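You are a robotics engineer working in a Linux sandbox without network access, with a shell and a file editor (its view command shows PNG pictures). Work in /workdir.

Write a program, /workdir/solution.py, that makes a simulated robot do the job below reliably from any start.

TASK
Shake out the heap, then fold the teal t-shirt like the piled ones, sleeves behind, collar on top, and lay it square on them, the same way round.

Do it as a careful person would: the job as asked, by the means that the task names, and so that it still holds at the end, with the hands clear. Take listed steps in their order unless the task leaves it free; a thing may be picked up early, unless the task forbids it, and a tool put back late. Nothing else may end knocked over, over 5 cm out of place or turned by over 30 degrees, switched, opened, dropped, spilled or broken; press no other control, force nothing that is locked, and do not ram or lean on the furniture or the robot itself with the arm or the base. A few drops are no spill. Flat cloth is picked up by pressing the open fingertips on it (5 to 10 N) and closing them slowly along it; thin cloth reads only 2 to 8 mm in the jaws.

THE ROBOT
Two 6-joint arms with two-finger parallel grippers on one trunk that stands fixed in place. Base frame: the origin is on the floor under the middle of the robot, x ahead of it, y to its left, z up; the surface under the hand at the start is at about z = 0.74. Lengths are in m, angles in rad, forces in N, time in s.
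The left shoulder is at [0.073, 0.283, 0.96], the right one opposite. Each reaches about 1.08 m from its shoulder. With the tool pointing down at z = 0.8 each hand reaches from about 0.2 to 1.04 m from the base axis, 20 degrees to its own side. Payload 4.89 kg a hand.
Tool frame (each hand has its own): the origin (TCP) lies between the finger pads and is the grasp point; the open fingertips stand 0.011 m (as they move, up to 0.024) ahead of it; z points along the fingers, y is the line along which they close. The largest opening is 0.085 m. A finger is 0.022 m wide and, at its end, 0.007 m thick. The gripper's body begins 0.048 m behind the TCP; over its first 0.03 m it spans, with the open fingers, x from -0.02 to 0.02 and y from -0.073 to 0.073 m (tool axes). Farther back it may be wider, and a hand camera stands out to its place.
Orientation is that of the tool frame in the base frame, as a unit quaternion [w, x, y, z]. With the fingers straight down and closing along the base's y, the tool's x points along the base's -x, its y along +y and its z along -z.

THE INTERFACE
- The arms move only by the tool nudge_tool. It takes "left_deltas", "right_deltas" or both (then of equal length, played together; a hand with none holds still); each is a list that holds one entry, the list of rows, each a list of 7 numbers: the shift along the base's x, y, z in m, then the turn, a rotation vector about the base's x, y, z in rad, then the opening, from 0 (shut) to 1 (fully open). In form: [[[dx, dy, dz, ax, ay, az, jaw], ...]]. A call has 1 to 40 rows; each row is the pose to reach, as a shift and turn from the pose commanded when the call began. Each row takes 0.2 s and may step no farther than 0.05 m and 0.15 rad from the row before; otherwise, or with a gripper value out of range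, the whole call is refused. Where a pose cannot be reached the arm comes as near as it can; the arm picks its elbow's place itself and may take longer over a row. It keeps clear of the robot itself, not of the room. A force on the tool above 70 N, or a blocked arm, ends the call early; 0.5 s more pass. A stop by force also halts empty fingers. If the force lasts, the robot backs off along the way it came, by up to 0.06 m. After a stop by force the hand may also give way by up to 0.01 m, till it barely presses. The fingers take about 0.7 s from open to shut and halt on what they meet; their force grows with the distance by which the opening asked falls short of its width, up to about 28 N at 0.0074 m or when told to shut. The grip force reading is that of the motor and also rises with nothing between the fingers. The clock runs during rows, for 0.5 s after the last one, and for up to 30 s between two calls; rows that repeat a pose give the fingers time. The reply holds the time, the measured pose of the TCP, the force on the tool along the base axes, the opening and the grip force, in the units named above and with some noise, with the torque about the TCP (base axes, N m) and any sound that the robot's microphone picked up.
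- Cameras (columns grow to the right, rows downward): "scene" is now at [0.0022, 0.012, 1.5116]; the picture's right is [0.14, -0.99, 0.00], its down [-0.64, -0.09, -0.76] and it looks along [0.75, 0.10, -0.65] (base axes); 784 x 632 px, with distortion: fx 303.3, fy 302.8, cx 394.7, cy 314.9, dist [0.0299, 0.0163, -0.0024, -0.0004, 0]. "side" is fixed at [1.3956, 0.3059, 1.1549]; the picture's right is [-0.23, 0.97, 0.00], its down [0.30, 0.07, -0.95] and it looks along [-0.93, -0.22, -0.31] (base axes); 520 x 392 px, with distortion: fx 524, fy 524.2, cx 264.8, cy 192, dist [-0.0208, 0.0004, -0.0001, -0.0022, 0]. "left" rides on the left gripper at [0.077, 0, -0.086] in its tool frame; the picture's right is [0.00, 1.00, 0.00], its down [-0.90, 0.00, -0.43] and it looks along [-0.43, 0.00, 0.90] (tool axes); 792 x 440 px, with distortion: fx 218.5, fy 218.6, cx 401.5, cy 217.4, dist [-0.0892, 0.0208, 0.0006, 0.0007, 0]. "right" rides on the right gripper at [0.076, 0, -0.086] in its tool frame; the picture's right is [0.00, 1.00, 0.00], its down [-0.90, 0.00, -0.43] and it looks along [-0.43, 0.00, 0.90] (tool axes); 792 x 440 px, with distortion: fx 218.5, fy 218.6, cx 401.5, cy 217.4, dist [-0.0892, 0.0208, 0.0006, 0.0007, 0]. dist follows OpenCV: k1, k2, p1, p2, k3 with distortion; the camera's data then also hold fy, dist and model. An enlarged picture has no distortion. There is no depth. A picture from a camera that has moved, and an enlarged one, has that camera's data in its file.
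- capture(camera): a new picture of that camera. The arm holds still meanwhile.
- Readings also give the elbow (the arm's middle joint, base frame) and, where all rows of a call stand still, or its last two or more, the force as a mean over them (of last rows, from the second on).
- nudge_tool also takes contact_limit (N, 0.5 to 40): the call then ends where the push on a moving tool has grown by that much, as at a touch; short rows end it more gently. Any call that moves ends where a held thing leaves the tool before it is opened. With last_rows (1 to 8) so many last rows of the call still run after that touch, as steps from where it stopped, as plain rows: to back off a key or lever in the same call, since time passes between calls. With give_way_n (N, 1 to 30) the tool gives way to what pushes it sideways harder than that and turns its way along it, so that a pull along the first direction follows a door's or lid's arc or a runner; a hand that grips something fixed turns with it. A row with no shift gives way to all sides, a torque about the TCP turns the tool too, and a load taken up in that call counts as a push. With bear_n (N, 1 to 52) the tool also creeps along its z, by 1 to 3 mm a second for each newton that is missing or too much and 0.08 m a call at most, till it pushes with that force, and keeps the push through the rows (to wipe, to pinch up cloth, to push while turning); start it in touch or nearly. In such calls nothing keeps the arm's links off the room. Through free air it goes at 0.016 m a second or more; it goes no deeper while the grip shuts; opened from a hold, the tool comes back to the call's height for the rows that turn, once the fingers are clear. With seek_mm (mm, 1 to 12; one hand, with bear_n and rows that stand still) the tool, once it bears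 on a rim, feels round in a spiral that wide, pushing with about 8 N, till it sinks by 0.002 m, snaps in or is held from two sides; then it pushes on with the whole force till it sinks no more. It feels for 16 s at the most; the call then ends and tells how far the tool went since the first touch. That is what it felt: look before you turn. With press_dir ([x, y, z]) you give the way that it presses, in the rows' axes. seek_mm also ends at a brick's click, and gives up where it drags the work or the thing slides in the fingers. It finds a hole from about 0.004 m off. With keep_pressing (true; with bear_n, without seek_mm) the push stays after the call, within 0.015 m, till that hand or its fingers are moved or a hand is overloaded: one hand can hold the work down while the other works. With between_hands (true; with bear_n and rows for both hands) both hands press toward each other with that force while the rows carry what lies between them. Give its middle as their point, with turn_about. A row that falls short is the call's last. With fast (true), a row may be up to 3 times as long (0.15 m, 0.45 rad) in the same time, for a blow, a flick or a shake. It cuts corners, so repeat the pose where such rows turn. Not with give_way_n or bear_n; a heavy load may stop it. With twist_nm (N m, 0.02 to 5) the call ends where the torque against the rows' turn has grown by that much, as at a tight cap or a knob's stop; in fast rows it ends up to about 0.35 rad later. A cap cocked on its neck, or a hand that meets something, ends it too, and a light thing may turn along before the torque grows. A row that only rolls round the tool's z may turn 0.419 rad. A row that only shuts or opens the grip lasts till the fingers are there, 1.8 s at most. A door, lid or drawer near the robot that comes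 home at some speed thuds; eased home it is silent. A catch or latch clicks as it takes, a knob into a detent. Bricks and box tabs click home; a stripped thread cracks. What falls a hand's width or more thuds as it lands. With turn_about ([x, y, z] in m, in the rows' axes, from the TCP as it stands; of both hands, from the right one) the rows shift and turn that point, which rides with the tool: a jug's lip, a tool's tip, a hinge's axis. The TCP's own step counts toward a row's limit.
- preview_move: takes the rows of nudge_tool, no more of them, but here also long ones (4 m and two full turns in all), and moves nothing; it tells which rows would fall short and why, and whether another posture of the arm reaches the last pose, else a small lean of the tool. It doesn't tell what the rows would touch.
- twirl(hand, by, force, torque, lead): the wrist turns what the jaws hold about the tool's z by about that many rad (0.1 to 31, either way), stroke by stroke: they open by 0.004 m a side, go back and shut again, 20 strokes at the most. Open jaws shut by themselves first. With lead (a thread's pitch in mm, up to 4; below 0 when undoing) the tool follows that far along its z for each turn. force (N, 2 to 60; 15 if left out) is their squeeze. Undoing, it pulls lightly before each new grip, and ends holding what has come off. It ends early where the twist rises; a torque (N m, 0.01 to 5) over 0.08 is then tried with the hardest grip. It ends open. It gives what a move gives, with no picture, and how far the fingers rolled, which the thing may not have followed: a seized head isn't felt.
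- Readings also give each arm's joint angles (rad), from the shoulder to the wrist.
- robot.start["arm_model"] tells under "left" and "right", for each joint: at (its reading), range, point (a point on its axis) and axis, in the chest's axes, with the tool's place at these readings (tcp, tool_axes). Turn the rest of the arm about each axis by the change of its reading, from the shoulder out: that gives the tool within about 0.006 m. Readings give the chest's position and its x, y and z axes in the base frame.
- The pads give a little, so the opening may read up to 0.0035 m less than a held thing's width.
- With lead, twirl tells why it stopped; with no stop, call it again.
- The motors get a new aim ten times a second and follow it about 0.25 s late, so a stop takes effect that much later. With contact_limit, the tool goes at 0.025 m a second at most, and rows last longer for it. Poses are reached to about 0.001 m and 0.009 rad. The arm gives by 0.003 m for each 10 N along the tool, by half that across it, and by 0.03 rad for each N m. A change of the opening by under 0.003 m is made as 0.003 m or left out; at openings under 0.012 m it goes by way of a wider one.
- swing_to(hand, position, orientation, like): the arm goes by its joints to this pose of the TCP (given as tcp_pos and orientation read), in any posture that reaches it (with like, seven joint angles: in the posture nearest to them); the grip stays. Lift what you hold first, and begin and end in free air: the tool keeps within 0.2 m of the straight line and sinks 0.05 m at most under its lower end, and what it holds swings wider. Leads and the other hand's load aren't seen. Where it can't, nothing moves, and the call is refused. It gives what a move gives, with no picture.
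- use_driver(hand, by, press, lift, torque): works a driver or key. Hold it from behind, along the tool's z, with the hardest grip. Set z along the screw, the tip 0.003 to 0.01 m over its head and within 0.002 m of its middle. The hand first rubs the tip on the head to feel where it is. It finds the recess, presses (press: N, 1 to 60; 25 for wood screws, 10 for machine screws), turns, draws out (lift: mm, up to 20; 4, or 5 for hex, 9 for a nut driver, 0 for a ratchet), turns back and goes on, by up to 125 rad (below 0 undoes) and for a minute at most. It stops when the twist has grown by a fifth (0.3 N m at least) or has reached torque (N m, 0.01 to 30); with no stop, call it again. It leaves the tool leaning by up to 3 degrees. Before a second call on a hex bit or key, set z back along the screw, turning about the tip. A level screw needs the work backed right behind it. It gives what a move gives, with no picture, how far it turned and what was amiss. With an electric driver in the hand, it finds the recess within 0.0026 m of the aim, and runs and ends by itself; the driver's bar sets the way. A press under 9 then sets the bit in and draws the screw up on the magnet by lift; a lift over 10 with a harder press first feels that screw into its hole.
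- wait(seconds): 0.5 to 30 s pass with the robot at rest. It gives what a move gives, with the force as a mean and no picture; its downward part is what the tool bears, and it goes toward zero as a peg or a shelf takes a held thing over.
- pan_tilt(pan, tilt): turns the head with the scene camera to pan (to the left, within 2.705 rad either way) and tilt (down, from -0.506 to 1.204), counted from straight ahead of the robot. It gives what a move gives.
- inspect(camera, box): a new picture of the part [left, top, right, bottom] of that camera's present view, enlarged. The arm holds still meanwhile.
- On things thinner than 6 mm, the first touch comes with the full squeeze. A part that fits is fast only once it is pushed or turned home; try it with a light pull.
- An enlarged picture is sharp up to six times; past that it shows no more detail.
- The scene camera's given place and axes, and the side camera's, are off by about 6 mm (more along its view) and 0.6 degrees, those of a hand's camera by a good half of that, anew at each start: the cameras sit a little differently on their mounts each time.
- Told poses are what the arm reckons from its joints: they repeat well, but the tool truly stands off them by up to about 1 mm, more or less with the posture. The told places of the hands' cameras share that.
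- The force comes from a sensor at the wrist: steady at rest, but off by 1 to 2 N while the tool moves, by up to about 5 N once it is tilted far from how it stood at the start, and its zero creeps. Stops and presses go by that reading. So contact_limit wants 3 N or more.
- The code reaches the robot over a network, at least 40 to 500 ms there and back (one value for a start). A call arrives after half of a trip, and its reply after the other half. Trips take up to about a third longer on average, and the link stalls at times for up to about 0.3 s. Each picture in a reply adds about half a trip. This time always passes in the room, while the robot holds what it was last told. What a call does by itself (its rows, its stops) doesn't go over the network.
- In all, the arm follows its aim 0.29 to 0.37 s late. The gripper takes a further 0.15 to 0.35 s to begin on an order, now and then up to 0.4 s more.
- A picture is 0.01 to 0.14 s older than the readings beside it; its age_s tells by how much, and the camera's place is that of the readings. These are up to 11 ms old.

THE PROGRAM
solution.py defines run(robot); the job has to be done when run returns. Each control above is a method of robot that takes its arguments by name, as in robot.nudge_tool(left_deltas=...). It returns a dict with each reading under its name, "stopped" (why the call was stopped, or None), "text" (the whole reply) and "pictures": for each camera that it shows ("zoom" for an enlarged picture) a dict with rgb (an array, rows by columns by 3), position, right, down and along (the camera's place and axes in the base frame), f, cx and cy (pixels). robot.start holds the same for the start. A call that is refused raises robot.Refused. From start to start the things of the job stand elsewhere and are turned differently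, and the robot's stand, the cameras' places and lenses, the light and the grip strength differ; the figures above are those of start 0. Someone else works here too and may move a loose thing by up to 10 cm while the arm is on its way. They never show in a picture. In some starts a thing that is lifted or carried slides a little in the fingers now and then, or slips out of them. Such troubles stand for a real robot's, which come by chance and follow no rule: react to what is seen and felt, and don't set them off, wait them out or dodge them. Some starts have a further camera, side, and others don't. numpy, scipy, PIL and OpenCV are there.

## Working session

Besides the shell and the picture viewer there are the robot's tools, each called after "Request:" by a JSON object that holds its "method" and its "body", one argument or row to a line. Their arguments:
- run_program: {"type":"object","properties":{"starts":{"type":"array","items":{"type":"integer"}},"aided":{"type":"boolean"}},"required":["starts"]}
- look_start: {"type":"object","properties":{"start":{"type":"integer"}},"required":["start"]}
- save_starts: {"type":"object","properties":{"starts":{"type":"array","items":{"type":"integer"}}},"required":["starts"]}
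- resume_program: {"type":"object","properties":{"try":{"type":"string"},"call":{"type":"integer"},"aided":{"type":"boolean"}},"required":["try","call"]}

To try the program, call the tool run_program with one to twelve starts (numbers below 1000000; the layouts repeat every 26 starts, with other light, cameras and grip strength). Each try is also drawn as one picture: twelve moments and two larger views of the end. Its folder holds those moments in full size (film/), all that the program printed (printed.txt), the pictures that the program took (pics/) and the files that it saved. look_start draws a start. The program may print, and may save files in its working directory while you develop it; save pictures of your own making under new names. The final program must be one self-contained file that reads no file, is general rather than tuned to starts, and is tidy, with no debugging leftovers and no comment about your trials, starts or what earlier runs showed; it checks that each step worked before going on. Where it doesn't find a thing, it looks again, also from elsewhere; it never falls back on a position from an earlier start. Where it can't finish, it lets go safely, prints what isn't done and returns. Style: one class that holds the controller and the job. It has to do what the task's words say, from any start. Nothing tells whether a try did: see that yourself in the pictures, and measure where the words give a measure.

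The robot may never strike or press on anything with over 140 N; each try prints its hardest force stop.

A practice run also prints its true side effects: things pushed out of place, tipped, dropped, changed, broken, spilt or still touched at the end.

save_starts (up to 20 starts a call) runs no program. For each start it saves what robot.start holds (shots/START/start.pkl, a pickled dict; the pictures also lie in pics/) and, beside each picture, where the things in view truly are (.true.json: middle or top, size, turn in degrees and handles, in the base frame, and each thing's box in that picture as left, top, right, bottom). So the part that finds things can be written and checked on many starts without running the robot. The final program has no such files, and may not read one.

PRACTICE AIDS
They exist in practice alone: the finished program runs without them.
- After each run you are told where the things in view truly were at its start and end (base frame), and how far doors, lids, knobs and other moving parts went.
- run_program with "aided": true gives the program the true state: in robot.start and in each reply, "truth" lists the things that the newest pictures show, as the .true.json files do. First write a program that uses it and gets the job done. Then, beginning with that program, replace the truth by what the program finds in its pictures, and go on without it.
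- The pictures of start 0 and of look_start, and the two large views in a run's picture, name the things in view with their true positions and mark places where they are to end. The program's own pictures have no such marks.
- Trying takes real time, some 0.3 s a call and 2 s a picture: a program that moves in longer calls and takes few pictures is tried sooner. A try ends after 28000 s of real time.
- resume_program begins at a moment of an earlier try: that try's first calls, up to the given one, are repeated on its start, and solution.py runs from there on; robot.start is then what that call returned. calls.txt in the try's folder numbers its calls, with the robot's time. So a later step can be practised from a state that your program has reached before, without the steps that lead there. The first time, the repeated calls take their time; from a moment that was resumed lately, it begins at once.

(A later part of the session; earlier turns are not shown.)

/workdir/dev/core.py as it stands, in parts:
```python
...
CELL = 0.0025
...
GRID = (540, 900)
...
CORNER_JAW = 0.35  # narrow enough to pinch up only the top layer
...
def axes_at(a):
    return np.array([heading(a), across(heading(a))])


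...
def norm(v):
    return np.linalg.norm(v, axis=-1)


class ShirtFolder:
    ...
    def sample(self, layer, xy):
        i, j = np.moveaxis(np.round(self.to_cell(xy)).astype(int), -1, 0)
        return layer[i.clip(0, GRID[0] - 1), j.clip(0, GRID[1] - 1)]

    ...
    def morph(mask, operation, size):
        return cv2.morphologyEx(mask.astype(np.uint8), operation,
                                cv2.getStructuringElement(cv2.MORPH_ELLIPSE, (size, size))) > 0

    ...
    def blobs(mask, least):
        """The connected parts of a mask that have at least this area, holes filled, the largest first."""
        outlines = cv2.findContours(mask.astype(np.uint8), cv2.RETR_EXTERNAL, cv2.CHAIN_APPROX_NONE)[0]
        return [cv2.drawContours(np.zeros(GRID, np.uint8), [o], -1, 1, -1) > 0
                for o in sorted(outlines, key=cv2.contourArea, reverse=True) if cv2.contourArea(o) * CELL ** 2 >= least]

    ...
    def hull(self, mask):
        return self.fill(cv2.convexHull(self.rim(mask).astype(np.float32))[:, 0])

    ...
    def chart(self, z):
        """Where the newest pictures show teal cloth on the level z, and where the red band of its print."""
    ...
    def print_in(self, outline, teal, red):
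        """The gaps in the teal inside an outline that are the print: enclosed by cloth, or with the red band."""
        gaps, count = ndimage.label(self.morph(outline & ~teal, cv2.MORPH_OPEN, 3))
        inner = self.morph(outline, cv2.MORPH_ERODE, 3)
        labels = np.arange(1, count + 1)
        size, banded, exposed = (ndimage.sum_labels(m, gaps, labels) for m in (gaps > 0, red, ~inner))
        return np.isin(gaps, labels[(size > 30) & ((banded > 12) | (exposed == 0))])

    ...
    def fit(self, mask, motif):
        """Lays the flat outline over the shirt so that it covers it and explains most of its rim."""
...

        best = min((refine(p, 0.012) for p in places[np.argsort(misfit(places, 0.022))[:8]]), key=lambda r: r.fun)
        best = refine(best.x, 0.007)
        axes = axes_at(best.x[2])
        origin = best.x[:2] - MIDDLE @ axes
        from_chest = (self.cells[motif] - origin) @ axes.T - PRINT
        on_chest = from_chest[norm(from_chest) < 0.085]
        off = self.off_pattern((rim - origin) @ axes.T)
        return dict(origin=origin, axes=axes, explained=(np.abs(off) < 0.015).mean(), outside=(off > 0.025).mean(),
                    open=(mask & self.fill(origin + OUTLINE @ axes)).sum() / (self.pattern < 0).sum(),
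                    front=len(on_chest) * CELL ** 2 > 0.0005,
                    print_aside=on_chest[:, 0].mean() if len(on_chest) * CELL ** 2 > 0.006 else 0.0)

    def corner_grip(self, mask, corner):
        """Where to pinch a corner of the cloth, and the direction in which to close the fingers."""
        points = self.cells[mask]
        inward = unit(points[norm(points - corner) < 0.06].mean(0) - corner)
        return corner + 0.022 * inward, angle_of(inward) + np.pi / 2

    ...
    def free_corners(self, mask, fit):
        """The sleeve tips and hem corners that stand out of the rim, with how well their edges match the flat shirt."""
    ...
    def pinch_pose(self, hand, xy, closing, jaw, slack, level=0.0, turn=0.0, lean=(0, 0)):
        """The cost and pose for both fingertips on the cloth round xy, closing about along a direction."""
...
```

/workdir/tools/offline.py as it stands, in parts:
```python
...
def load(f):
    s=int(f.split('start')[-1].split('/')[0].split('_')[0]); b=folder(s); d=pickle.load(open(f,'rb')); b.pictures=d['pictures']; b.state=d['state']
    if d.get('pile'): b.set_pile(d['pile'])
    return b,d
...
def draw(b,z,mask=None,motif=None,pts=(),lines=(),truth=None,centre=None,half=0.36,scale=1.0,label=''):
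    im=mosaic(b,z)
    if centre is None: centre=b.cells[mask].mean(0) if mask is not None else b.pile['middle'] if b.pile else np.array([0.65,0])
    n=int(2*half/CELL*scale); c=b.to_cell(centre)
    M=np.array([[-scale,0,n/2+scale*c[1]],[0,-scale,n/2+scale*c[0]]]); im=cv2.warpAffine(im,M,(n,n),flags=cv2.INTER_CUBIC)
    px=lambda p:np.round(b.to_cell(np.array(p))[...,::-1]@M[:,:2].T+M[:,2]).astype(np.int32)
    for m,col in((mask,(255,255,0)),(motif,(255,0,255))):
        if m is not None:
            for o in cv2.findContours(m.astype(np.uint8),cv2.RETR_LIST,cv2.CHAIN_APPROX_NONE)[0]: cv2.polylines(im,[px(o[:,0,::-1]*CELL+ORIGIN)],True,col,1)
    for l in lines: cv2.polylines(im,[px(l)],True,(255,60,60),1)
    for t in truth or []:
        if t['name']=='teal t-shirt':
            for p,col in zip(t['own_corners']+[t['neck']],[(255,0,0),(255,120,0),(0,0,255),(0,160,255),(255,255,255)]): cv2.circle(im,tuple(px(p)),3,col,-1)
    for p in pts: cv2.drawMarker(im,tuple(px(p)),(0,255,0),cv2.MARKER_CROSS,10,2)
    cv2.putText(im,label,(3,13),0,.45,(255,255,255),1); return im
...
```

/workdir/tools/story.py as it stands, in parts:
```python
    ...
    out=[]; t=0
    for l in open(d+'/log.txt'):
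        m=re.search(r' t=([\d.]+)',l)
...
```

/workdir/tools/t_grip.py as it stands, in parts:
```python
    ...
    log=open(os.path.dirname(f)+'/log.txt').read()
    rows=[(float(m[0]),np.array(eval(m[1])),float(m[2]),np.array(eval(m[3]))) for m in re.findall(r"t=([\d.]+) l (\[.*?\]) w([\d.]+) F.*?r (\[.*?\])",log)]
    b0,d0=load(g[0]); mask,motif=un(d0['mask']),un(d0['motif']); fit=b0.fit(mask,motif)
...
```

View /workdir/view/a.png

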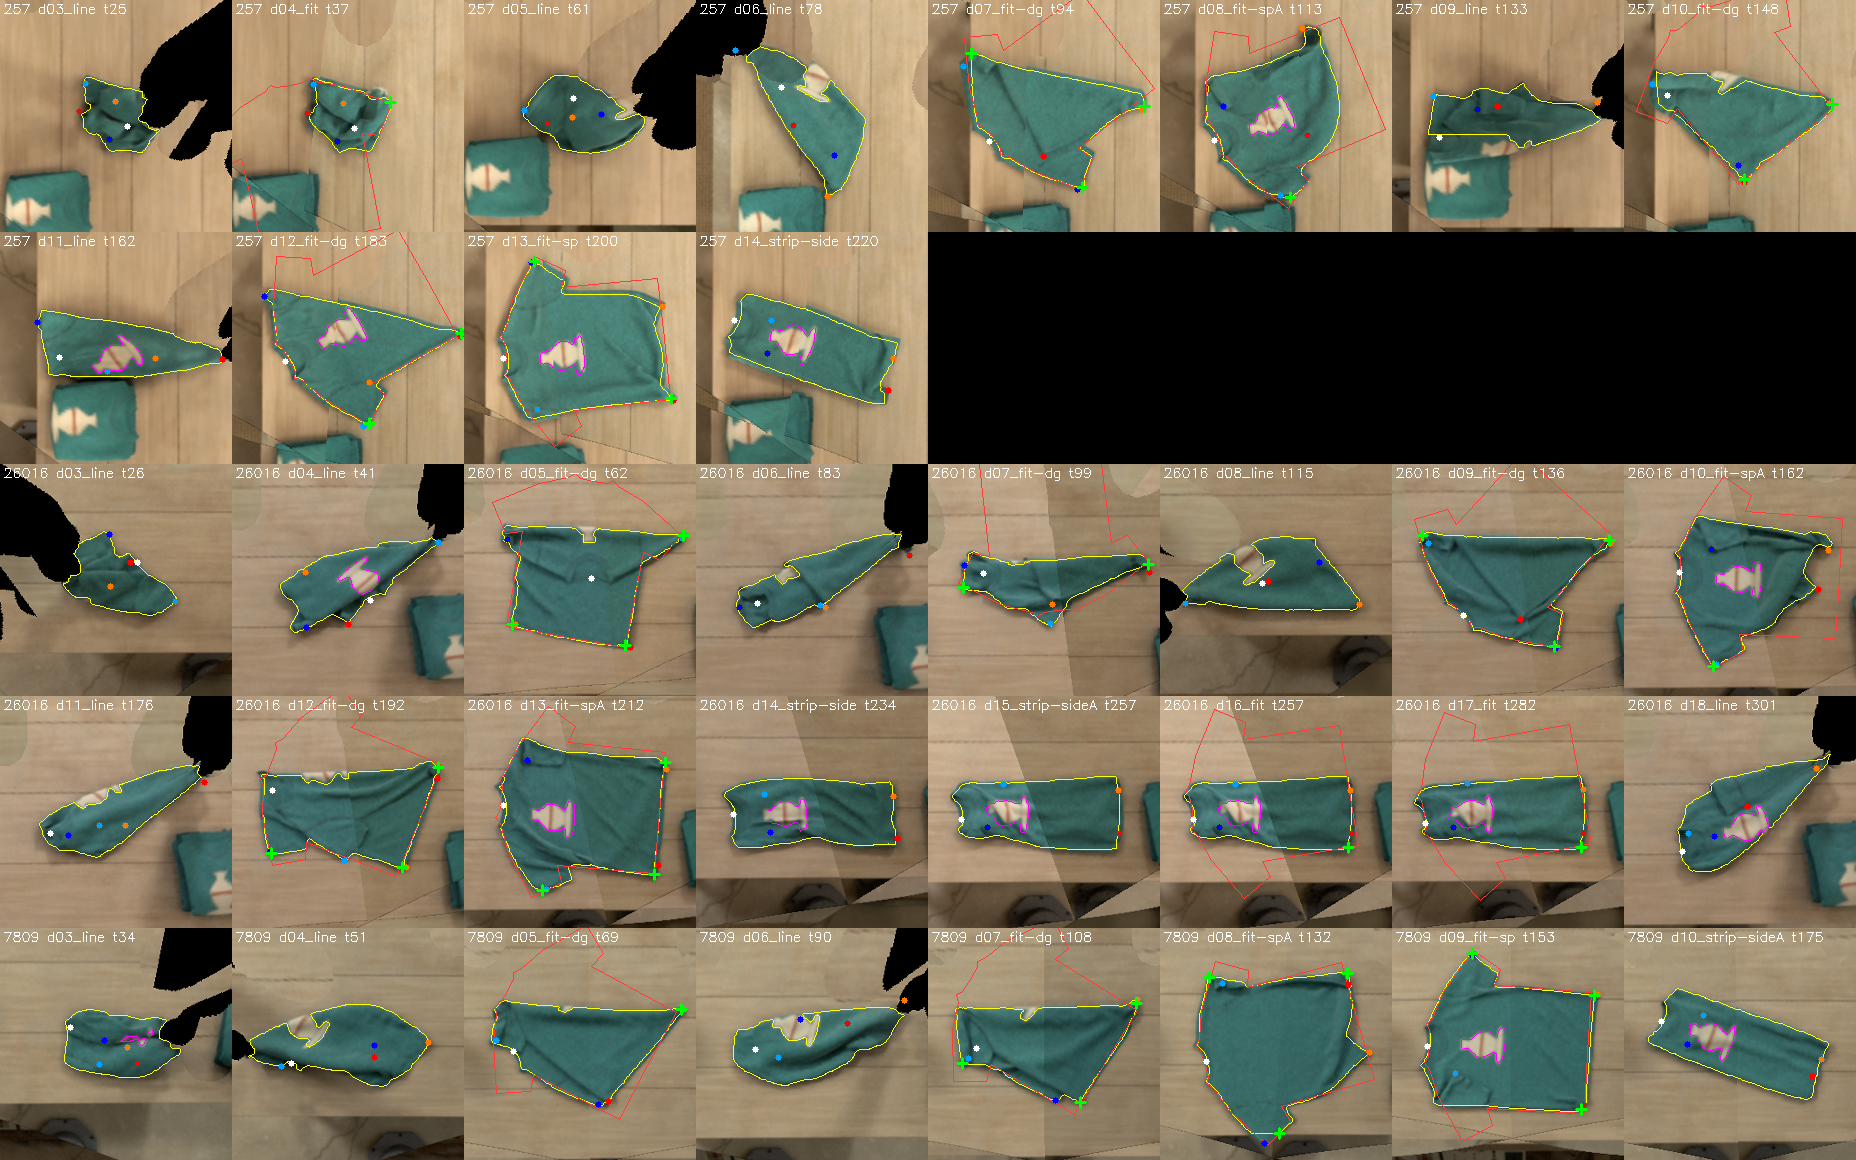

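```bash
cd /workdir/tools; cat > t_spread.py <<'E'
import sys,glob,re,numpy as np
# t_spread.py RUNS : each spread with the grip widths and what came of it
for run in sys.argv[1:]:
  for d in sorted(glob.glob(f'/workdir/runs/{run}_start*')):
    L=open(d+'/log.txt').read().split('\n'); prev=None; var=''
    for i,l in enumerate(L):
        if l.startswith('fit'): prev=l.split()[0]
        if l.startswith('VAR'): var=l
        if not l.startswith('SPREAD'): continue
        held=eval(l[l.index('{'):].replace('array','')); hem=min(held,key=lambda h:held[h][1])
        w=None; res=None
        for m in L[i+1:]:
            if 'bear_n' in m and w is None: w=dict(zip(('left','right'),map(float,re.findall(r' w([\d.]+)',m))))
            if 'trouble' in m: res='trouble'; break
            if 'truth fit' in m:
                t=re.search(r'open ([\d.]+) (\[\[.*?\]\])',m); c=np.array(eval(t[2])); res='open %s hem %.3f sleeves %.3f'%(t[1],np.linalg.norm(c[0]-c[1]),np.linalg.norm(c[2]-c[3])); break
        print(d.split('/')[-1].replace('start',''),prev,l.split()[1],'hem w',w and w[hem],'root w',w and w['left' if hem=='right' else 'right'],res,var)
E
python t_spread.py 007 008 012
```

```text
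007_0 fit-dg -spA hem w 0.0021 root w 0.0027 open 0.89 hem 0.336 sleeves 0.429 
007_10 fit-dg -sp hem w 0.0041 root w 0.0044 open 0.84 hem 0.201 sleeves 0.525 
007_13 fit-dg -sp hem w 0.0052 root w 0.0044 open 0.75 hem 0.278 sleeves 0.486 
007_17 fit-dg -sp hem w 0.0032 root w 0.0035 None 
007_2 fit-dg -sp hem w 0.0036 root w 0.0047 open 0.92 hem 0.312 sleeves 0.523 
007_20 fit-dg -sp hem w 0.0036 root w 0.0044 open 0.77 hem 0.262 sleeves 0.505 
007_20 fit-dg -sp hem w 0.0063 root w 0.0032 None 
007_22 fit-dg -sp hem w 0.004 root w 0.005 open 0.84 hem 0.247 sleeves 0.511 
007_22 fit-dg -sp hem w 0.0032 root w 0.004 open 0.83 hem 0.226 sleeves 0.516 
007_22 fit-sp -sp hem w 0.0036 root w 0.0036 None 
007_23 fit-dg -spA hem w 0.0039 root w 0.0036 open 0.44 hem 0.174 sleeves 0.261 
007_35 fit-dg -spA hem w 0.004 root w 0.004 open 0.89 hem 0.301 sleeves 0.466 
007_35 fit-spA -spA hem w 0.002 root w 0.004 open 0.85 hem 0.306 sleeves 0.454 
007_5 fit-dg -sp hem w 0.006 root w 0.0036 open 0.61 hem 0.127 sleeves 0.388 
007_5 fit-dg -spA hem w 0.0044 root w 0.0036 open 0.77 hem 0.161 sleeves 0.442 
007_6 fit-dg -sp hem w 0.0027 root w 0.0032 open 0.81 hem 0.303 sleeves 0.337 
007_6 fit-sp -sp hem w 0.0032 root w 0.0036 open 0.81 hem 0.308 sleeves 0.314 
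007_9 fit-dg -sp hem w 0.0032 root w 0.0028 open 0.84 hem 0.286 sleeves 0.530 
008_0 fit-dg -sp hem w 0.0044 root w 0.0036 open 0.82 hem 0.271 sleeves 0.311 
008_0 fit-sp -spA hem w 0.0036 root w 0.0036 open 0.95 hem 0.316 sleeves 0.481 
008_10 fit-dg -sp hem w 0.0044 root w 0.0032 open 0.8 hem 0.238 sleeves 0.351 
008_10 fit-sp -sp hem w 0.0041 root w 0.0036 open 0.79 hem 0.233 sleeves 0.313 
008_13 fit-dg -sp hem w 0.0032 root w 0.0027 open 0.88 hem 0.318 sleeves 0.364 
008_17 fit-dg -sp hem w 0.0035 root w 0.0029 open 0.7 hem 0.201 sleeves 0.283 
008_17 fit-dg -sp hem w 0.0032 root w 0.0035 open 0.76 hem 0.262 sleeves 0.313 
008_17 fit-sp -sp hem w 0.0035 root w 0.0061 open 0.76 hem 0.281 sleeves 0.276 
008_17 fit-sp -sp hem w 0.0032 root w 0.0035 open 0.78 hem 0.272 sleeves 0.272 
008_2 fit-dg -sp hem w 0.0029 root w 0.0021 open 0.89 hem 0.323 sleeves 0.386 
008_20 fit-dg -sp hem w 0.0036 root w 0.0023 open 0.82 hem 0.233 sleeves 0.393 
008_20 fit-sp -spA hem w 0.0021 root w 0.004 trouble 
008_23 fit-dg -sp hem w 0.0036 root w 0.0025 open 0.63 hem 0.292 sleeves 0.276 
008_35 fit-dg -sp hem w 0.0049 root w 0.0023 open 0.91 hem 0.321 sleeves 0.397 
008_35 fit-dg -spA hem w 0.0023 root w 0.0023 trouble 
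008_35 fit-spA -spA hem w 0.0029 root w 0.002 trouble 
008_5 fit-dg -sp hem w 0.0036 root w 0.0024 open 0.72 hem 0.234 sleeves 0.283 
008_5 fit-sp -spA hem w 0.004 root w 0.0028 open 0.88 hem 0.339 sleeves 0.342 
008_6 fit-dg -sp hem w 0.0036 root w 0.0024 open 0.75 hem 0.289 sleeves 0.301 
008_6 fit-sp -sp hem w 0.0027 root w 0.0032 open 0.74 hem 0.272 sleeves 0.291 
008_6 fit-sp -sp hem w 0.0036 root w 0.0044 open 0.71 hem 0.251 sleeves 0.270 
008_6 fit-dg -sp hem w 0.0044 root w 0.0024 None 
008_9 fit-dg -sp hem w 0.0044 root w 0.0036 open 0.86 hem 0.259 sleeves 0.395 
012_1067 fit-dg -sp hem w 0.0067 root w 0.0019 open 0.82 hem 0.246 sleeves 0.406 
012_1067 fit-dg -spA hem w 0.0041 root w 0.003 open 0.88 hem 0.260 sleeves 0.395 
012_1067 fit-spA -sp hem w 0.0037 root w 0.0044 open 0.95 hem 0.329 sleeves 0.431 
012_108 fit-dg -sp hem w 0.0033 root w 0.0024 open 0.91 hem 0.336 sleeves 0.389 
012_137 fit-dg -sp hem w 0.0044 root w 0.0024 open 0.91 hem 0.320 sleeves 0.380 
012_2008 fit-dg -sp hem w 0.0032 root w 0.0027 open 0.85 hem 0.296 sleeves 0.394 
012_2008 fit-sp -sp hem w 0.0036 root w 0.0027 open 0.85 hem 0.236 sleeves 0.433 
012_2008 fit-dg -spA hem w 0.0044 root w 0.0027 open 0.84 hem 0.314 sleeves 0.310 
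012_257 fit-dg -spA hem w 0.0019 root w 0.0019 open 0.66 hem 0.305 sleeves 0.300 
012_257 fit-dg -sp hem w 0.0043 root w 0.0024 open 0.85 hem 0.270 sleeves 0.419 
012_26016 fit-dg -spA hem w 0.0067 root w 0.0024 open 0.65 hem 0.115 sleeves 0.326 
012_26016 fit-dg -spA hem w 0.0032 root w 0.0032 open 0.86 hem 0.275 sleeves 0.370 
012_3137 fit-dg -sp hem w 0.0043 root w 0.002 open 0.79 hem 0.260 sleeves 0.402 
012_3137 fit-sp -sp hem w 0.0064 root w 0.0043 open 0.8 hem 0.258 sleeves 0.348 
012_3137 fit-dg -spA hem w 0.0084 root w 0.0023 open 0.74 hem 0.190 sleeves 0.343 
012_3137 fit-dg -spA hem w 0.002 root w 0.002 open 0.71 hem 0.275 sleeves 0.306 
012_393 fit-dg -sp hem w 0.0061 root w 0.0023 open 0.85 hem 0.259 sleeves 0.393 
012_52038 fit-dg -sp hem w 0.0036 root w 0.0024 open 0.87 hem 0.293 sleeves 0.364 
012_57 fit-dg -sp hem w 0.0036 root w 0.0029 open 0.74 hem 0.230 sleeves 0.399 
012_57 fit-sp -sp hem w 0.0051 root w 0.0044 open 0.76 hem 0.225 sleeves 0.388 
012_7809 fit-dg -spA hem w 0.004 root w 0.0032 open 0.86 hem 0.204 sleeves 0.470 
012_7809 fit-spA -sp hem w 0.0032 root w 0.0032 open 0.9 hem 0.317 sleeves 0.338 
012_89 fit-dg -sp hem w 0.0035 root w 0.0032 open 0.69 hem 0.272 sleeves 0.399 
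012_89 fit-dg -sp hem w 0.0035 root w 0.0021 open 0.9 hem 0.316 sleeves 0.406 
```

```bash
cd /workdir/tools; cat > t_corners.py <<'E'
from offline import *
for f in [f for g in sys.argv[1:] for f in sorted(glob.glob(g))]:
    un=lambda m:np.unpackbits(m)[:GRID[0]*GRID[1]].reshape(GRID)>0
    b,d=load(f); mask,motif=un(d['mask']),un(d['motif']); fit=b.fit(mask,motif); c=b.free_corners(mask,fit)
    T=[t for t in d['truth'] or [] if t['name']=='teal t-shirt']
    if not T: continue
    own=np.array(T[0]['own_corners'])[:,:2]; neck=norm(np.array(T[0]['neck'][:2])-fit['origin'])
    print(f.split('runs/')[1][:-4].replace('start','').ljust(26),'expl %.2f out %.2f open %.2f print %2d'%(fit['explained'],fit['outside'],fit['open'],motif.sum()*CELL**2*1e4),'neck %3d'%(neck*1000),'|',' '.join('%s%+d c%.2f e%d%s'%(k[0][0],k[1],v[1],1000*(e:=norm(own[:2] - v[0] if k[0]=='hem' else own[2:]-v[0]).min()),'!' if e>0.035 else '') for k,v in c.items()))
E
python t_corners.py '../runs/012_start*/d*fit*.pkl' | sort -k3,3
```

```text
012_393/d15_fit-dg         expl 0.33 out 0.00 open 0.38 print  0 neck 248 | s-1 c0.63 e385!
012_1067/d05_fit           expl 0.38 out 0.04 open 0.40 print  0 neck 227 | h-1 c0.86 e98!
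012_26016/d17_fit          expl 0.38 out 0.00 open 0.48 print 81 neck  26 | h-1 c0.59 e39!
012_57/d11_fit             expl 0.38 out 0.00 open 0.40 print 75 neck  54 | h-1 c0.93 e36!
012_26016/d16_fit          expl 0.39 out 0.00 open 0.48 print 76 neck  25 | h-1 c0.77 e40!
012_393/d20_fit            expl 0.42 out 0.00 open 0.27 print  0 neck  80 | h-1 c0.73 e102!
012_7809/d05_fit-dg        expl 0.42 out 0.00 open 0.56 print  0 neck 171 | h+1 c0.63 e7
012_257/d10_fit-dg         expl 0.43 out 0.00 open 0.46 print  0 neck 215 | h+1 c0.34 e11 h-1 c1.00 e7
012_26016/d07_fit-dg       expl 0.44 out 0.04 open 0.31 print  0 neck 236 | s+1 c0.58 e63! s-1 c0.44 e324!
012_3137/d10_fit-spA       expl 0.44 out 0.00 open 0.74 print 81 neck  11 | s+1 c1.00 e11 h-1 c0.41 e10
012_3137/d17_fit-dg        expl 0.44 out 0.03 open 0.31 print  0 neck 195 | s+1 c0.60 e14 h+1 c0.65 e34
012_52038/d17_fit-dg       expl 0.44 out 0.00 open 0.44 print  0 neck 210 | h+1 c0.65 e65! h-1 c0.81 e55!
012_108/d14_fit            expl 0.45 out 0.00 open 0.34 print  0 neck  75 | h+1 c0.71 e81!
012_57/d15_fit-dg          expl 0.45 out 0.00 open 0.47 print 85 neck 224 | s-1 c0.66 e144!
012_3137/d13_fit-spA       expl 0.46 out 0.00 open 0.73 print 79 neck  88 | s+1 c0.97 e23 h+1 c1.00 e18 h-1 c0.67 e7
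012_52038/d13_fit-dg       expl 0.46 out 0.00 open 0.37 print  0 neck 272 | s+1 c0.51 e207! s-1 c0.26 e362!
012_137/d14_fit-dg         expl 0.47 out 0.00 open 0.43 print  0 neck  15 | h-1 c0.42 e114!
012_257/d08_fit-spA        expl 0.47 out 0.00 open 0.67 print 82 neck  18 | s-1 c0.58 e28
012_26016/d10_fit-spA      expl 0.47 out 0.00 open 0.65 print 80 neck   8 | s-1 c1.00 e8
012_57/d07_fit-sp          expl 0.48 out 0.02 open 0.74 print 54 neck  52 | h+1 c1.00 e17 h-1 c0.90 e61!
012_7809/d07_fit-dg        expl 0.48 out 0.00 open 0.56 print  0 neck 194 | s-1 c0.72 e21 h+1 c0.30 e9 h-1 c0.81 e4
012_57/d17_fit-dg          expl 0.49 out 0.00 open 0.55 print 78 neck 243 | s-1 c0.86 e181!
012_1067/d14_fit-dg        expl 0.51 out 0.00 open 0.55 print  0 neck 189 | s-1 c1.00 e8 h+1 c0.39 e22 h-1 c0.85 e2
012_57/d08_fit-sp          expl 0.51 out 0.01 open 0.77 print 60 neck  46 | h+1 c0.72 e22 h-1 c0.74 e65!
012_89/d06_fit-sp          expl 0.51 out 0.00 open 0.67 print 85 neck  16 | s-1 c1.00 e9
012_3137/d15_fit-dg        expl 0.53 out 0.02 open 0.38 print  0 neck 353 | s-1 c0.68 e26 h+1 c0.54 e0 h-1 c1.00 e10
012_57/d13_fit-dg          expl 0.53 out 0.00 open 0.55 print  0 neck 421 | s+1 c0.85 e426!
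012_89/d05_fit-dg          expl 0.53 out 0.00 open 0.58 print 19 neck   9 | s+1 c1.00 e9 h+1 c0.68 e32
012_137/d17_fit-dg         expl 0.54 out 0.00 open 0.57 print  0 neck 200 | s+1 c1.00 e131!
012_26016/d12_fit-dg       expl 0.55 out 0.00 open 0.61 print  0 neck  79 | s-1 c1.00 e6 h+1 c0.78 e30 h-1 c1.00 e12
012_52038/d15_fit-dg       expl 0.57 out 0.00 open 0.51 print  0 neck 230 | s+1 c0.79 e91!
012_89/d09_fit-dg          expl 0.57 out 0.00 open 0.55 print  0 neck 109 | h+1 c0.65 e9 h-1 c1.00 e8
012_1067/d08_fit-sp        expl 0.58 out 0.00 open 0.84 print 75 neck   9 | s-1 c0.84 e4 h+1 c0.78 e15
012_257/d04_fit            expl 0.58 out 0.00 open 0.18 print  0 neck 219 | s+1 c0.99 e187!
012_3137/d06_fit-sp        expl 0.59 out 0.00 open 0.79 print 81 neck  17 | s-1 c0.73 e6 h+1 c0.65 e12
012_52038/d05_fit-dg       expl 0.59 out 0.00 open 0.67 print 93 neck  20 | s+1 c0.53 e16 s-1 c0.95 e20 h+1 c0.84 e12
012_57/d06_fit-dg          expl 0.60 out 0.00 open 0.63 print  6 neck   4 | s+1 c1.00 e12 h+1 c0.34 e40!
012_89/d11_fit-dg          expl 0.60 out 0.01 open 0.57 print  0 neck  10 | s+1 c1.00 e8 h+1 c0.40 e12
012_257/d07_fit-dg         expl 0.62 out 0.00 open 0.59 print  0 neck  14 | s+1 c0.65 e43! s-1 c1.00 e15 h-1 c0.50 e11
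012_393/d07_fit-dg         expl 0.62 out 0.00 open 0.65 print 15 neck  12 | s+1 c0.82 e16 s-1 c1.00 e16 h-1 c0.73 e38!
012_89/d13_fit-dg          expl 0.62 out 0.00 open 0.65 print 77 neck   9 | s+1 c1.00 e10 h+1 c0.60 e6
012_1067/d07_fit-dg        expl 0.63 out 0.01 open 0.63 print 11 neck   4 | s+1 c1.00 e6 h+1 c0.47 e9
012_2008/d13_fit-dg        expl 0.63 out 0.00 open 0.61 print  0 neck   5 | s+1 c0.47 e8 s-1 c1.00 e9 h-1 c0.74 e10
012_257/d12_fit-dg         expl 0.63 out 0.00 open 0.59 print 82 neck  11 | s-1 c1.00 e18 h-1 c0.61 e6
012_257/d13_fit-sp         expl 0.63 out 0.00 open 0.85 print 87 neck  13 | s+1 c0.87 e8 h-1 c0.68 e6
012_26016/d09_fit-dg       expl 0.63 out 0.00 open 0.62 print  0 neck  15 | s+1 c0.68 e28 s-1 c1.00 e5 h-1 c0.63 e10
012_3137/d09_fit-dg        expl 0.63 out 0.00 open 0.61 print  0 neck   4 | s+1 c1.00 e13 h+1 c0.35 e12
012_2008/d05_fit-dg        expl 0.64 out 0.00 open 0.63 print 11 neck   2 | s+1 c1.00 e7 s-1 c0.20 e33 h+1 c0.68 e8
012_26016/d05_fit-dg       expl 0.64 out 0.01 open 0.65 print  0 neck 277 | s+1 c0.52 e7 h+1 c1.00 e14 h-1 c1.00 e8
012_3137/d05_fit-dg        expl 0.64 out 0.00 open 0.71 print 77 neck   0 | s+1 c1.00 e8 h+1 c0.63 e7
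012_3137/d12_fit-dg        expl 0.64 out 0.00 open 0.64 print  0 neck   4 | s+1 c1.00 e6 h+1 c0.63 e9
012_108/d05_fit-dg         expl 0.67 out 0.00 open 0.70 print 77 neck   4 | s+1 c1.00 e10 s-1 c0.67 e38! h+1 c0.48 e17
012_2008/d14_fit-spA       expl 0.68 out 0.00 open 0.87 print 76 neck  22 | s-1 c0.55 e41! h+1 c0.68 e8 h-1 c1.00 e8
012_3137/d07_fit-sp        expl 0.68 out 0.00 open 0.79 print 81 neck   8 | s-1 c1.00 e12 h-1 c0.75 e5
012_26016/d13_fit-spA      expl 0.69 out 0.01 open 0.87 print 79 neck  20 | s-1 c0.62 e12 h+1 c1.00 e20 h-1 c1.00 e28
012_393/d05_fit-dg         expl 0.69 out 0.00 open 0.75 print  0 neck 220 | s+1 c0.67 e18 s-1 c0.36 e18 h+1 c1.00 e5 h-1 c1.00 e11
012_137/d05_fit-dg         expl 0.70 out 0.00 open 0.71 print 72 neck   3 | s+1 c1.00 e5 s-1 c0.78 e14 h+1 c0.62 e6
012_2008/d06_fit-sp        expl 0.72 out 0.00 open 0.87 print 74 neck   7 | s-1 c1.00 e9 h+1 c0.68 e8 h-1 c0.51 e11
012_89/d14_fit-sp          expl 0.72 out 0.00 open 0.87 print 84 neck  12 | s-1 c1.00 e3 h+1 c1.00 e9 h-1 c0.75 e10
012_2008/d07_fit-sp        expl 0.74 out 0.00 open 0.87 print 75 neck   5 | s-1 c1.00 e10 h+1 c1.00 e4
012_393/d08_fit-sp         expl 0.75 out 0.00 open 0.87 print 75 neck  15 | s+1 c1.00 e9 h-1 c0.78 e2
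012_52038/d06_fit-sp       expl 0.75 out 0.00 open 0.84 print 90 neck  11 | s-1 c0.75 e14 h+1 c1.00 e2 h-1 c0.94 e23
012_7809/d08_fit-spA       expl 0.76 out 0.00 open 0.90 print  0 neck   8 | s+1 c0.89 e40! s-1 c0.44 e53! h+1 c0.67 e30
012_1067/d15_fit-spA       expl 0.81 out 0.00 open 0.91 print  0 neck  10 | s-1 c1.00 e13 h+1 c0.87 e20 h-1 c1.00 e12
012_137/d06_fit-sp         expl 0.90 out 0.00 open 0.92 print 74 neck   8 | s-1 c0.97 e6 h+1 c1.00 e8 h-1 c0.72 e13
012_1067/d16_fit-sp        expl 0.91 out 0.00 open 0.97 print 78 neck   8 | s-1 c0.92 e19 h+1 c1.00 e3 h-1 c1.00 e5
012_108/d06_fit-sp         expl 0.93 out 0.00 open 0.93 print 75 neck  12 | s-1 c0.94 e3 h+1 c0.91 e2 h-1 c0.95 e2
012_7809/d09_fit-sp        expl 0.93 out 0.00 open 0.92 print 73 neck   9 | s+1 c1.00 e6 h+1 c1.00 e8 h-1 c0.67 e12
```

```bash
cd /workdir/runs; for s in 89 108 137 1067 3137 26016 257; do echo "=== $s"; grep -B5 -A2 "trouble" 012_start$s/log.txt | grep -v "truth\|capture" | cut -c1-210; done
```

```text
=== 89
  [137] nudge n=6  cpu 0.1 real 11 t=293.8 l [0.76, 0.18, 1.14] w0.0847 F[0, 0, -1] | r [0.974, -0.213, 0.911] w0.0766 F[0, 0, 0]
  [138] nudge n=6  cpu 0.0 real 5 t=296.0 l [0.858, 0.209, 0.768] w0.0297 F[-1, 0, 3] | r [0.599, -0.31, 1.141] w0.0851 F[0, -1, 0]
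  [139] nudge n=8 {'bear_n': 7.0} cpu 0.0 real 49 t=303.6 l [0.858, 0.209, 0.768] w0.0063 F[0, -2, 7] | r [0.599, -0.31, 1.14] w0.0851 F[0, 0, 0]
  [140] nudge n=25  cpu 0.1 real 20 t=306.2 l [0.758, -0.217, 1.287] w0.0 F[-1, -3, 0] | r [0.608, -0.476, 1.14] w0.0851 F[0, 0, 0]
      ! stopped in row 9 (left hand): the held thing left the tool; the commanded pose is now the measured one
 ('trouble', RuntimeError('stopped in row 9 (left hand): the held thing left the tool; the commanded pose is now the measured one'))
  [141] nudge n=6  cpu 0.0 real 5 t=308.9 l [0.758, -0.216, 1.287] w0.0595 F[-2, -1, 0] | r [0.608, -0.476, 1.14] w0.0851 F[0, 0, 0]
  [142] nudge n=5  cpu 0.0 real 3 t=311.3 l [0.758, -0.217, 1.287] w0.0595 F[-2, -1, 0] | r [0.608, -0.475, 1.14] w0.0592 F[0, 0, 0]
=== 108
end {'shift': [0.018, 0.005], 'jut': [[0.022, 0.003], [-0.008, -0.009]], 'sticking_out': 0.018, 'print_aside': 0.01}
  [68] nudge n=6  cpu 0.0 real 8 t=128.1 l [0.709, -0.157, 0.817] w0.0299 F[0, 0, 1] | r [0.609, -0.392, 1.14] w0.0847 F[1, 0, 0]
  [69] nudge n=8 {'bear_n': 7.0} cpu 0.0 real 31 t=130.4 l [0.709, -0.157, 0.808] w0.0 F[-1, -1, 6] | r [0.609, -0.392, 1.14] w0.0847 F[1, 1, 0]
 ('trouble', RuntimeError('the left hand holds no cloth'))
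  [70] nudge n=7  cpu 0.0 real 30 t=132.6 l [0.709, -0.157, 0.937] w0.0596 F[0, 0, 0] | r [0.609, -0.392, 1.14] w0.0847 F[0, 0, 0]
  [71] nudge n=5  cpu 0.0 real 5 t=135.0 l [0.709, -0.157, 0.937] w0.0596 F[0, 0, 0] | r [0.609, -0.392, 1.14] w0.0596 F[1, 0, 0]
=== 137
RESULT True
  [76] nudge n=5  cpu 0.0 real 8 t=138.8 l [0.634, -0.244, 0.816] w0.03 F[1, 0, 2] | r [0.607, -0.475, 1.141] w0.0852 F[0, 0, 0]
  [77] nudge n=8 {'bear_n': 7.0} cpu 0.0 real 68 t=142.7 l [0.634, -0.244, 0.809] w0.0 F[-1, 1, 7] | r [0.607, -0.475, 1.141] w0.0852 F[0, 0, 0]
 ('trouble', RuntimeError('the left hand holds no cloth'))
  [78] nudge n=7  cpu 0.0 real 36 t=145.1 l [0.634, -0.243, 0.937] w0.06 F[0, 0, 0] | r [0.607, -0.475, 1.141] w0.0852 F[0, 0, 0]
  [79] nudge n=5  cpu 0.0 real 3 t=147.4 l [0.634, -0.243, 0.936] w0.06 F[0, -1, -1] | r [0.607, -0.475, 1.14] w0.0596 F[0, 0, 0]
=== 1067
  [25] nudge n=24  cpu 0.1 real 88 t=44.0 l [0.608, 0.475, 1.14] w0.0851 F[0, 0, 0] | r [0.866, -0.285, 0.777] w0.0037 F[-1, 0, 1]
  [26] nudge n=3  cpu 0.0 real 16 t=45.5 l [0.711, 0.137, 1.139] w0.0851 F[0, -1, 0] | r [0.865, -0.286, 0.776] w0.0037 F[0, 0, 0]
  [29] nudge n=6  cpu 0.1 real 24 t=48.1 l [0.641, 0.134, 0.767] w0.0296 F[1, 0, 1] | r [0.865, -0.286, 0.777] w0.0037 F[-1, 1, 1]
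  [30] nudge n=8 {'bear_n': 7.0} cpu 0.0 real 38 t=51.1 l [0.641, 0.134, 0.766] w0.0 F[0, 0, 7] | r [0.865, -0.286, 0.777] w0.0037 F[0, 1, 0]
 ('trouble', RuntimeError('the left hand holds no cloth'))
  [31] nudge n=7  cpu 0.0 real 27 t=53.2 l [0.641, 0.134, 0.938] w0.0596 F[0, 0, -1] | r [0.865, -0.285, 0.776] w0.0037 F[-1, 0, 1]
  [32] nudge n=7  cpu 0.0 real 22 t=55.4 l [0.641, 0.134, 0.937] w0.0596 F[0, 0, -1] | r [0.865, -0.285, 0.94] w0.0599 F[-1, 0, 0]
=== 3137
  [111] nudge n=5  cpu 2.3 real 6 t=242.1 l [0.853, -0.002, 0.767] w0.0296 F[0, 0, 1] | r [0.598, -0.311, 1.141] w0.0853 F[-1, -1, 0]
  [112] nudge n=8 {'bear_n': 7.0} cpu 0.0 real 20 t=244.3 l [0.855, -0.003, 0.766] w0.0017 F[2, -2, 6] | r [0.598, -0.311, 1.14] w0.0853 F[-2, -1, -1]
  [113] nudge n=24  cpu 0.1 real 28 t=246.6 l [0.767, -0.2, 1.239] w0.0009 F[6, -4, 0] | r [0.607, -0.475, 1.14] w0.0853 F[-1, -1, 0]
      ! stopped in row 7 (left hand): the held thing left the tool; the commanded pose is now the measured one
 ('trouble', RuntimeError('stopped in row 7 (left hand): the held thing left the tool; the commanded pose is now the measured one'))
  [114] nudge n=4  cpu 0.0 real 4 t=248.7 l [0.768, -0.2, 1.239] w0.0009 F[6, -4, 1] | r [0.607, -0.474, 1.144] w0.0597 F[-1, 0, -1]
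  [115] nudge n=19  cpu 0.1 real 4 t=253.4 l [0.85, 0.331, 0.78] w0.0009 F[-1, -1, 0] | r [0.607, -0.475, 1.14] w0.0853 F[0, 0, -1]
=== 26016
  [115] nudge n=6  cpu 0.5 real 7 t=261.0 l [0.557, 0.415, 0.767] w0.0304 F[-2, -1, 5] | r [0.599, -0.311, 1.14] w0.0852 F[1, 0, 0]
  [116] nudge n=8 {'bear_n': 7.0} cpu 0.0 real 90 t=268.7 l [0.558, 0.415, 0.768] w0.0065 F[-2, -1, 7] | r [0.598, -0.311, 1.14] w0.0852 F[0, 0, 0]
  [117] nudge n=24  cpu 0.1 real 19 t=270.5 l [0.577, 0.24, 1.049] w0.0 F[-1, -1, 0] | r [0.599, -0.311, 1.14] w0.0852 F[0, 0, 0]
      ! stopped in row 4 (left hand): the held thing left the tool; the commanded pose is now the measured one
 ('trouble', RuntimeError('stopped in row 4 (left hand): the held thing left the tool; the commanded pose is now the measured one'))
  [118] nudge n=5  cpu 0.0 real 3 t=272.9 l [0.578, 0.24, 1.049] w0.0595 F[-2, -1, -1] | r [0.6, -0.31, 1.14] w0.0852 F[0, -1, 0]
  [119] nudge n=5  cpu 0.0 real 4 t=275.2 l [0.578, 0.24, 1.049] w0.0595 F[-1, 0, -1] | r [0.6, -0.31, 1.14] w0.0595 F[0, 0, 1]
--
  [128] nudge n=27  cpu 0.1 real 71 t=298.6 l [0.566, 0.634, 1.14] w0.0852 F[-1, -1, -1] | r [0.864, -0.165, 0.778] w0.0019 F[-1, 0, 0]
  [129] nudge n=4  cpu 0.0 real 21 t=301.1 l [0.641, 0.225, 1.139] w0.0852 F[-1, -1, 0] | r [0.864, -0.166, 0.778] w0.0019 F[0, 0, 0]
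  [132] nudge n=5  cpu 0.1 real 17 t=303.7 l [0.598, 0.243, 0.768] w0.0304 F[-1, -1, 4] | r [0.864, -0.166, 0.778] w0.0019 F[0, 0, 0]
  [133] nudge n=8 {'bear_n': 7.0} cpu 0.0 real 36 t=306.7 l [0.598, 0.242, 0.768] w0.0 F[-2, -2, 6] | r [0.864, -0.166, 0.778] w0.0019 F[0, 0, 0]
 ('trouble', RuntimeError('the left hand holds no cloth'))
  [134] nudge n=7  cpu 0.0 real 22 t=309.0 l [0.598, 0.243, 0.937] w0.06 F[-1, 0, -1] | r [0.864, -0.165, 0.778] w0.0019 F[0, 0, 0]
  [135] nudge n=7  cpu 0.0 real 17 t=312.1 l [0.598, 0.243, 0.937] w0.06 F[-1, -1, -1] | r [0.864, -0.165, 0.939] w0.06 F[0, 0, 0]
=== 257
  [17] nudge n=14  cpu 0.3 real 67 t=18.6 l [0.601, 0.312, 1.14] w0.0852 F[1, 0, 0] | r [0.701, -0.423, 0.798] w0.0132 F[0, 0, 1]
  [18] nudge n=21  cpu 0.1 real 161 t=23.8 l [0.599, 0.31, 1.14] w0.0852 F[0, 0, 0] | r [0.671, -0.481, 0.786] w0.012 F[0, 3, 10]
  [19] nudge n=4  cpu 0.0 real 42 t=25.3 l [0.626, -0.139, 1.14] w0.0852 F[0, 0, 0] | r [0.671, -0.481, 0.785] w0.012 F[1, 4, 9]
 ('trouble', RuntimeError("the shirt's end is out of reach"))
  [22] nudge n=5  cpu 0.3 real 55 t=28.2 l [0.627, -0.138, 1.14] w0.0595 F[0, 0, 0] | r [0.671, -0.481, 0.785] w0.012 F[1, 3, 10]
  [23] nudge n=7  cpu 0.0 real 38 t=30.4 l [0.627, -0.138, 1.14] w0.0595 F[0, 0, 0] | r [0.67, -0.48, 0.935] w0.06 F[0, 0, -1]
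```

```bash
cd /workdir/tools; cat > t_neck.py <<'E'
from offline import *
rows=[]
for f in [f for g in sys.argv[1:] for f in sorted(glob.glob(g))]:
    b,d=load(f)
    S=[t for t in d['truth'] or [] if t['name']=='teal t-shirt']
    if not S: continue
    pile=b.pile; axes=axes_at(pile['turn']); loc=lambda p:(np.array(p)[...,:2]-pile['middle'])@axes.T
    st=[x for x in b.blobs(b.morph(b.chart(pile["top"]+0.008)[0],cv2.MORPH_OPEN,5),0.01) if (x&(b.off_pile<0)).any()][0]
    inner=b.morph(b.hull(st),cv2.MORPH_ERODE,5); P=dict(b.pictures); est=[]
    for cams in (list(P),['left'],['right']):
        b.pictures={c:P[c] for c in cams}
        m=loc(b.cells[b.print_in(inner,*b.chart(pile['top']+0.02))])
        if len(m)<500: est.append([np.nan]*3); continue
        c=m.mean(0); up=m[m[:,0]>c[0]+0.025].mean(0); est.append([c[1],up[1]+(up[1]-c[1])*2.0,m[:,0].max()])
    est=np.array(est); neck=loc(S[0]['neck'])
    rows.append([neck[1],est[0,0],est[0,1],np.nanmean(est[1:,1])])
    print(f.split('runs/')[1][:-4].replace('start','').ljust(20),'neck',(neck*1000).round(),'centre',(est[:,0]*1000).round(),'est',(est[:,1]*1000).round(),'top',(est[:,2]*1000).round())
r=np.array(rows)
for k in(1,2,3): print(k,np.polyfit(r[:,k],r[:,0],1),np.std(r[:,0]-np.polyval(np.polyfit(r[:,k],r[:,0],1),r[:,k])),np.std(r[:,0]))
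E
python t_neck.py '../runs/012_start*/d*end*.pkl' '../runs/01[0]_start*/d*end*.pkl' '../runs/009_start*/d*end*.pkl' '../runs/008_start*/d*end*.pkl'
python - <<'E'
from offline import *
b,d=load('../runs/012_start257/d03_line.pkl'); un=lambda m:np.unpackbits(m)[:GRID[0]*GRID[1]].reshape(GRID)>0
m=un(d['mask']); p=b.cells[m]; place=np.array([.671,-.481]); far=p[norm(p-place).argmax()]; print(far,b.corner_grip(m,far),b.pinch_pose('left',*b.corner_grip(m,far),CORNER_JAW,1.5),b.arms['left'],b.sample(b.off_pile,far))
E
```

```text
012_1067/d11_end     neck [123.  -4.] centre [8. 9. 8.] est [-2. -5.  5.] top [40. 40. 34.]
012_1067/d19_end     neck [128. -14.] centre [-10. -10. -10.] est [-18. -21.  -8.] top [30. 30. 25.]
012_108/d09_end      neck [130.  38.] centre [17. 16. 17.] est [26.  8. 34.] top [43. 38. 43.]
012_137/d10_end      neck [125.   9.] centre [3. 1. 4.] est [ 2. -3.  6.] top [23. 23. 22.]
012_2008/d10_end     neck [123.  10.] centre [4. 5. 4.] est [6. 5. 7.] top [27. 26. 27.]
012_2008/d18_end     neck [121. -10.] centre [-1. -1. -1.] est [-2. -6. 12.] top [27. 27. 22.]
012_257/d16_end      neck [133. -17.] centre [-4. -8.  0.] est [ -4. -16.  -5.] top [27. 20. 27.]
012_393/d11_end      neck [122. -38.] centre [-10. -10.  -9.] est [-24. -38. -15.] top [49. 43. 49.]
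012_52038/d09_end    neck [126.  18.] centre [ 1.  5. -3.] est [-5. -4.  1.] top [21.  9. 21.]
012_7809/d12_end     neck [104.  12.] centre [ 6.  3. 10.] est [19. 10. 20.] top [23. 23. 21.]
012_89/d17_end       neck [126.  12.] centre [ 2.  4. -0.] est [-4.  6. -1.] top [29. 19. 29.]
010_0/d01_end        neck [119. -21.] centre [-11. -11. -15.] est [-18. -17. -28.] top [20. 20. 14.]
009_0/d01_end        neck [119. -16.] centre [ -8.  -8. -10.] est [-14. -15. -21.] top [22. 22. 19.]
008_0/d11_end        neck [120. -12.] centre [ -7.  -6. -10.] est [-10. -10. -17.] top [21. 21. 18.]
008_0/d12_end        neck [120. -12.] centre [ -7.  -6. -10.] est [ -9. -10. -17.] top [21. 21. 18.]
008_10/d11_end       neck [122. -29.] centre [-31. -32. -31.] est [-33. -33. -34.] top [15. 15. 13.]
008_10/d12_end       neck [122. -29.] centre [-32. -32. -31.] est [-33. -32. -33.] top [15. 15. 13.]
008_13/d09_end       neck [127.  -1.] centre [-25. -25. -23.] est [-17. -17. -24.] top [20. 20. 18.]
008_13/d10_end       neck [127.  -0.] centre [-25. -25. -23.] est [-17. -16. -24.] top [20. 20. 17.]
008_2/d09_end        neck [127. -10.] centre [-34. -33. -38.] est [-30. -29. -39.] top [32. 32. 27.]
008_2/d10_end        neck [127. -10.] centre [-33. -32. -38.] est [-30. -29. -38.] top [32. 32. 27.]
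008_20/d10_end       neck [122.  -4.] centre [-14. -15. -15.] est [ -7.   2. -16.] top [17. 17. 12.]
008_20/d11_end       neck [122.  -4.] centre [-14. -15. -15.] est [ -7.   3. -16.] top [17. 17. 12.]
008_35/d09_end       neck [110.   3.] centre [18. 14. 19.] est [ 8.  4. 15.] top [32. 32. 32.]
008_35/d10_end       neck [110.   3.] centre [18. 14. 19.] est [ 9.  4. 15.] top [32. 32. 31.]
008_5/d11_end        neck [135.  20.] centre [13. 17. 11.] est [19. 24.  7.] top [27. 27. 22.]
008_5/d12_end        neck [132.  19.] centre [13. 17. 10.] est [18. 24.  7.] top [27. 27. 22.]
008_9/d10_end        neck [114.  30.] centre [27. 22. 29.] est [28. 40. 22.] top [17.  9. 17.]
008_9/d11_end        neck [114.  29.] centre [27. 22. 29.] est [27. 40. 22.] top [17.  9. 17.]
1 [0.751 0.002] 0.01262383236467657 0.018190131412990106
2 [0.872 0.003] 0.009372852746901856 0.018190131412990106
3 [0.832 0.003] 0.009392844551767423 0.018190131412990106
[ 0.79  -0.318] (array([ 0.774, -0.333]), -0.7921381197506787) (inf, None) {'base': array([0.06, 0.42, 0.96]), 'upper': 0.42502340500417213, 'fore': 0.39199898847996006, 'offset': -0.13401422999999996, 'wrist': 0.09994576999999995, 'tool': 0.24208377999999997} 0.2637499856948853
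```

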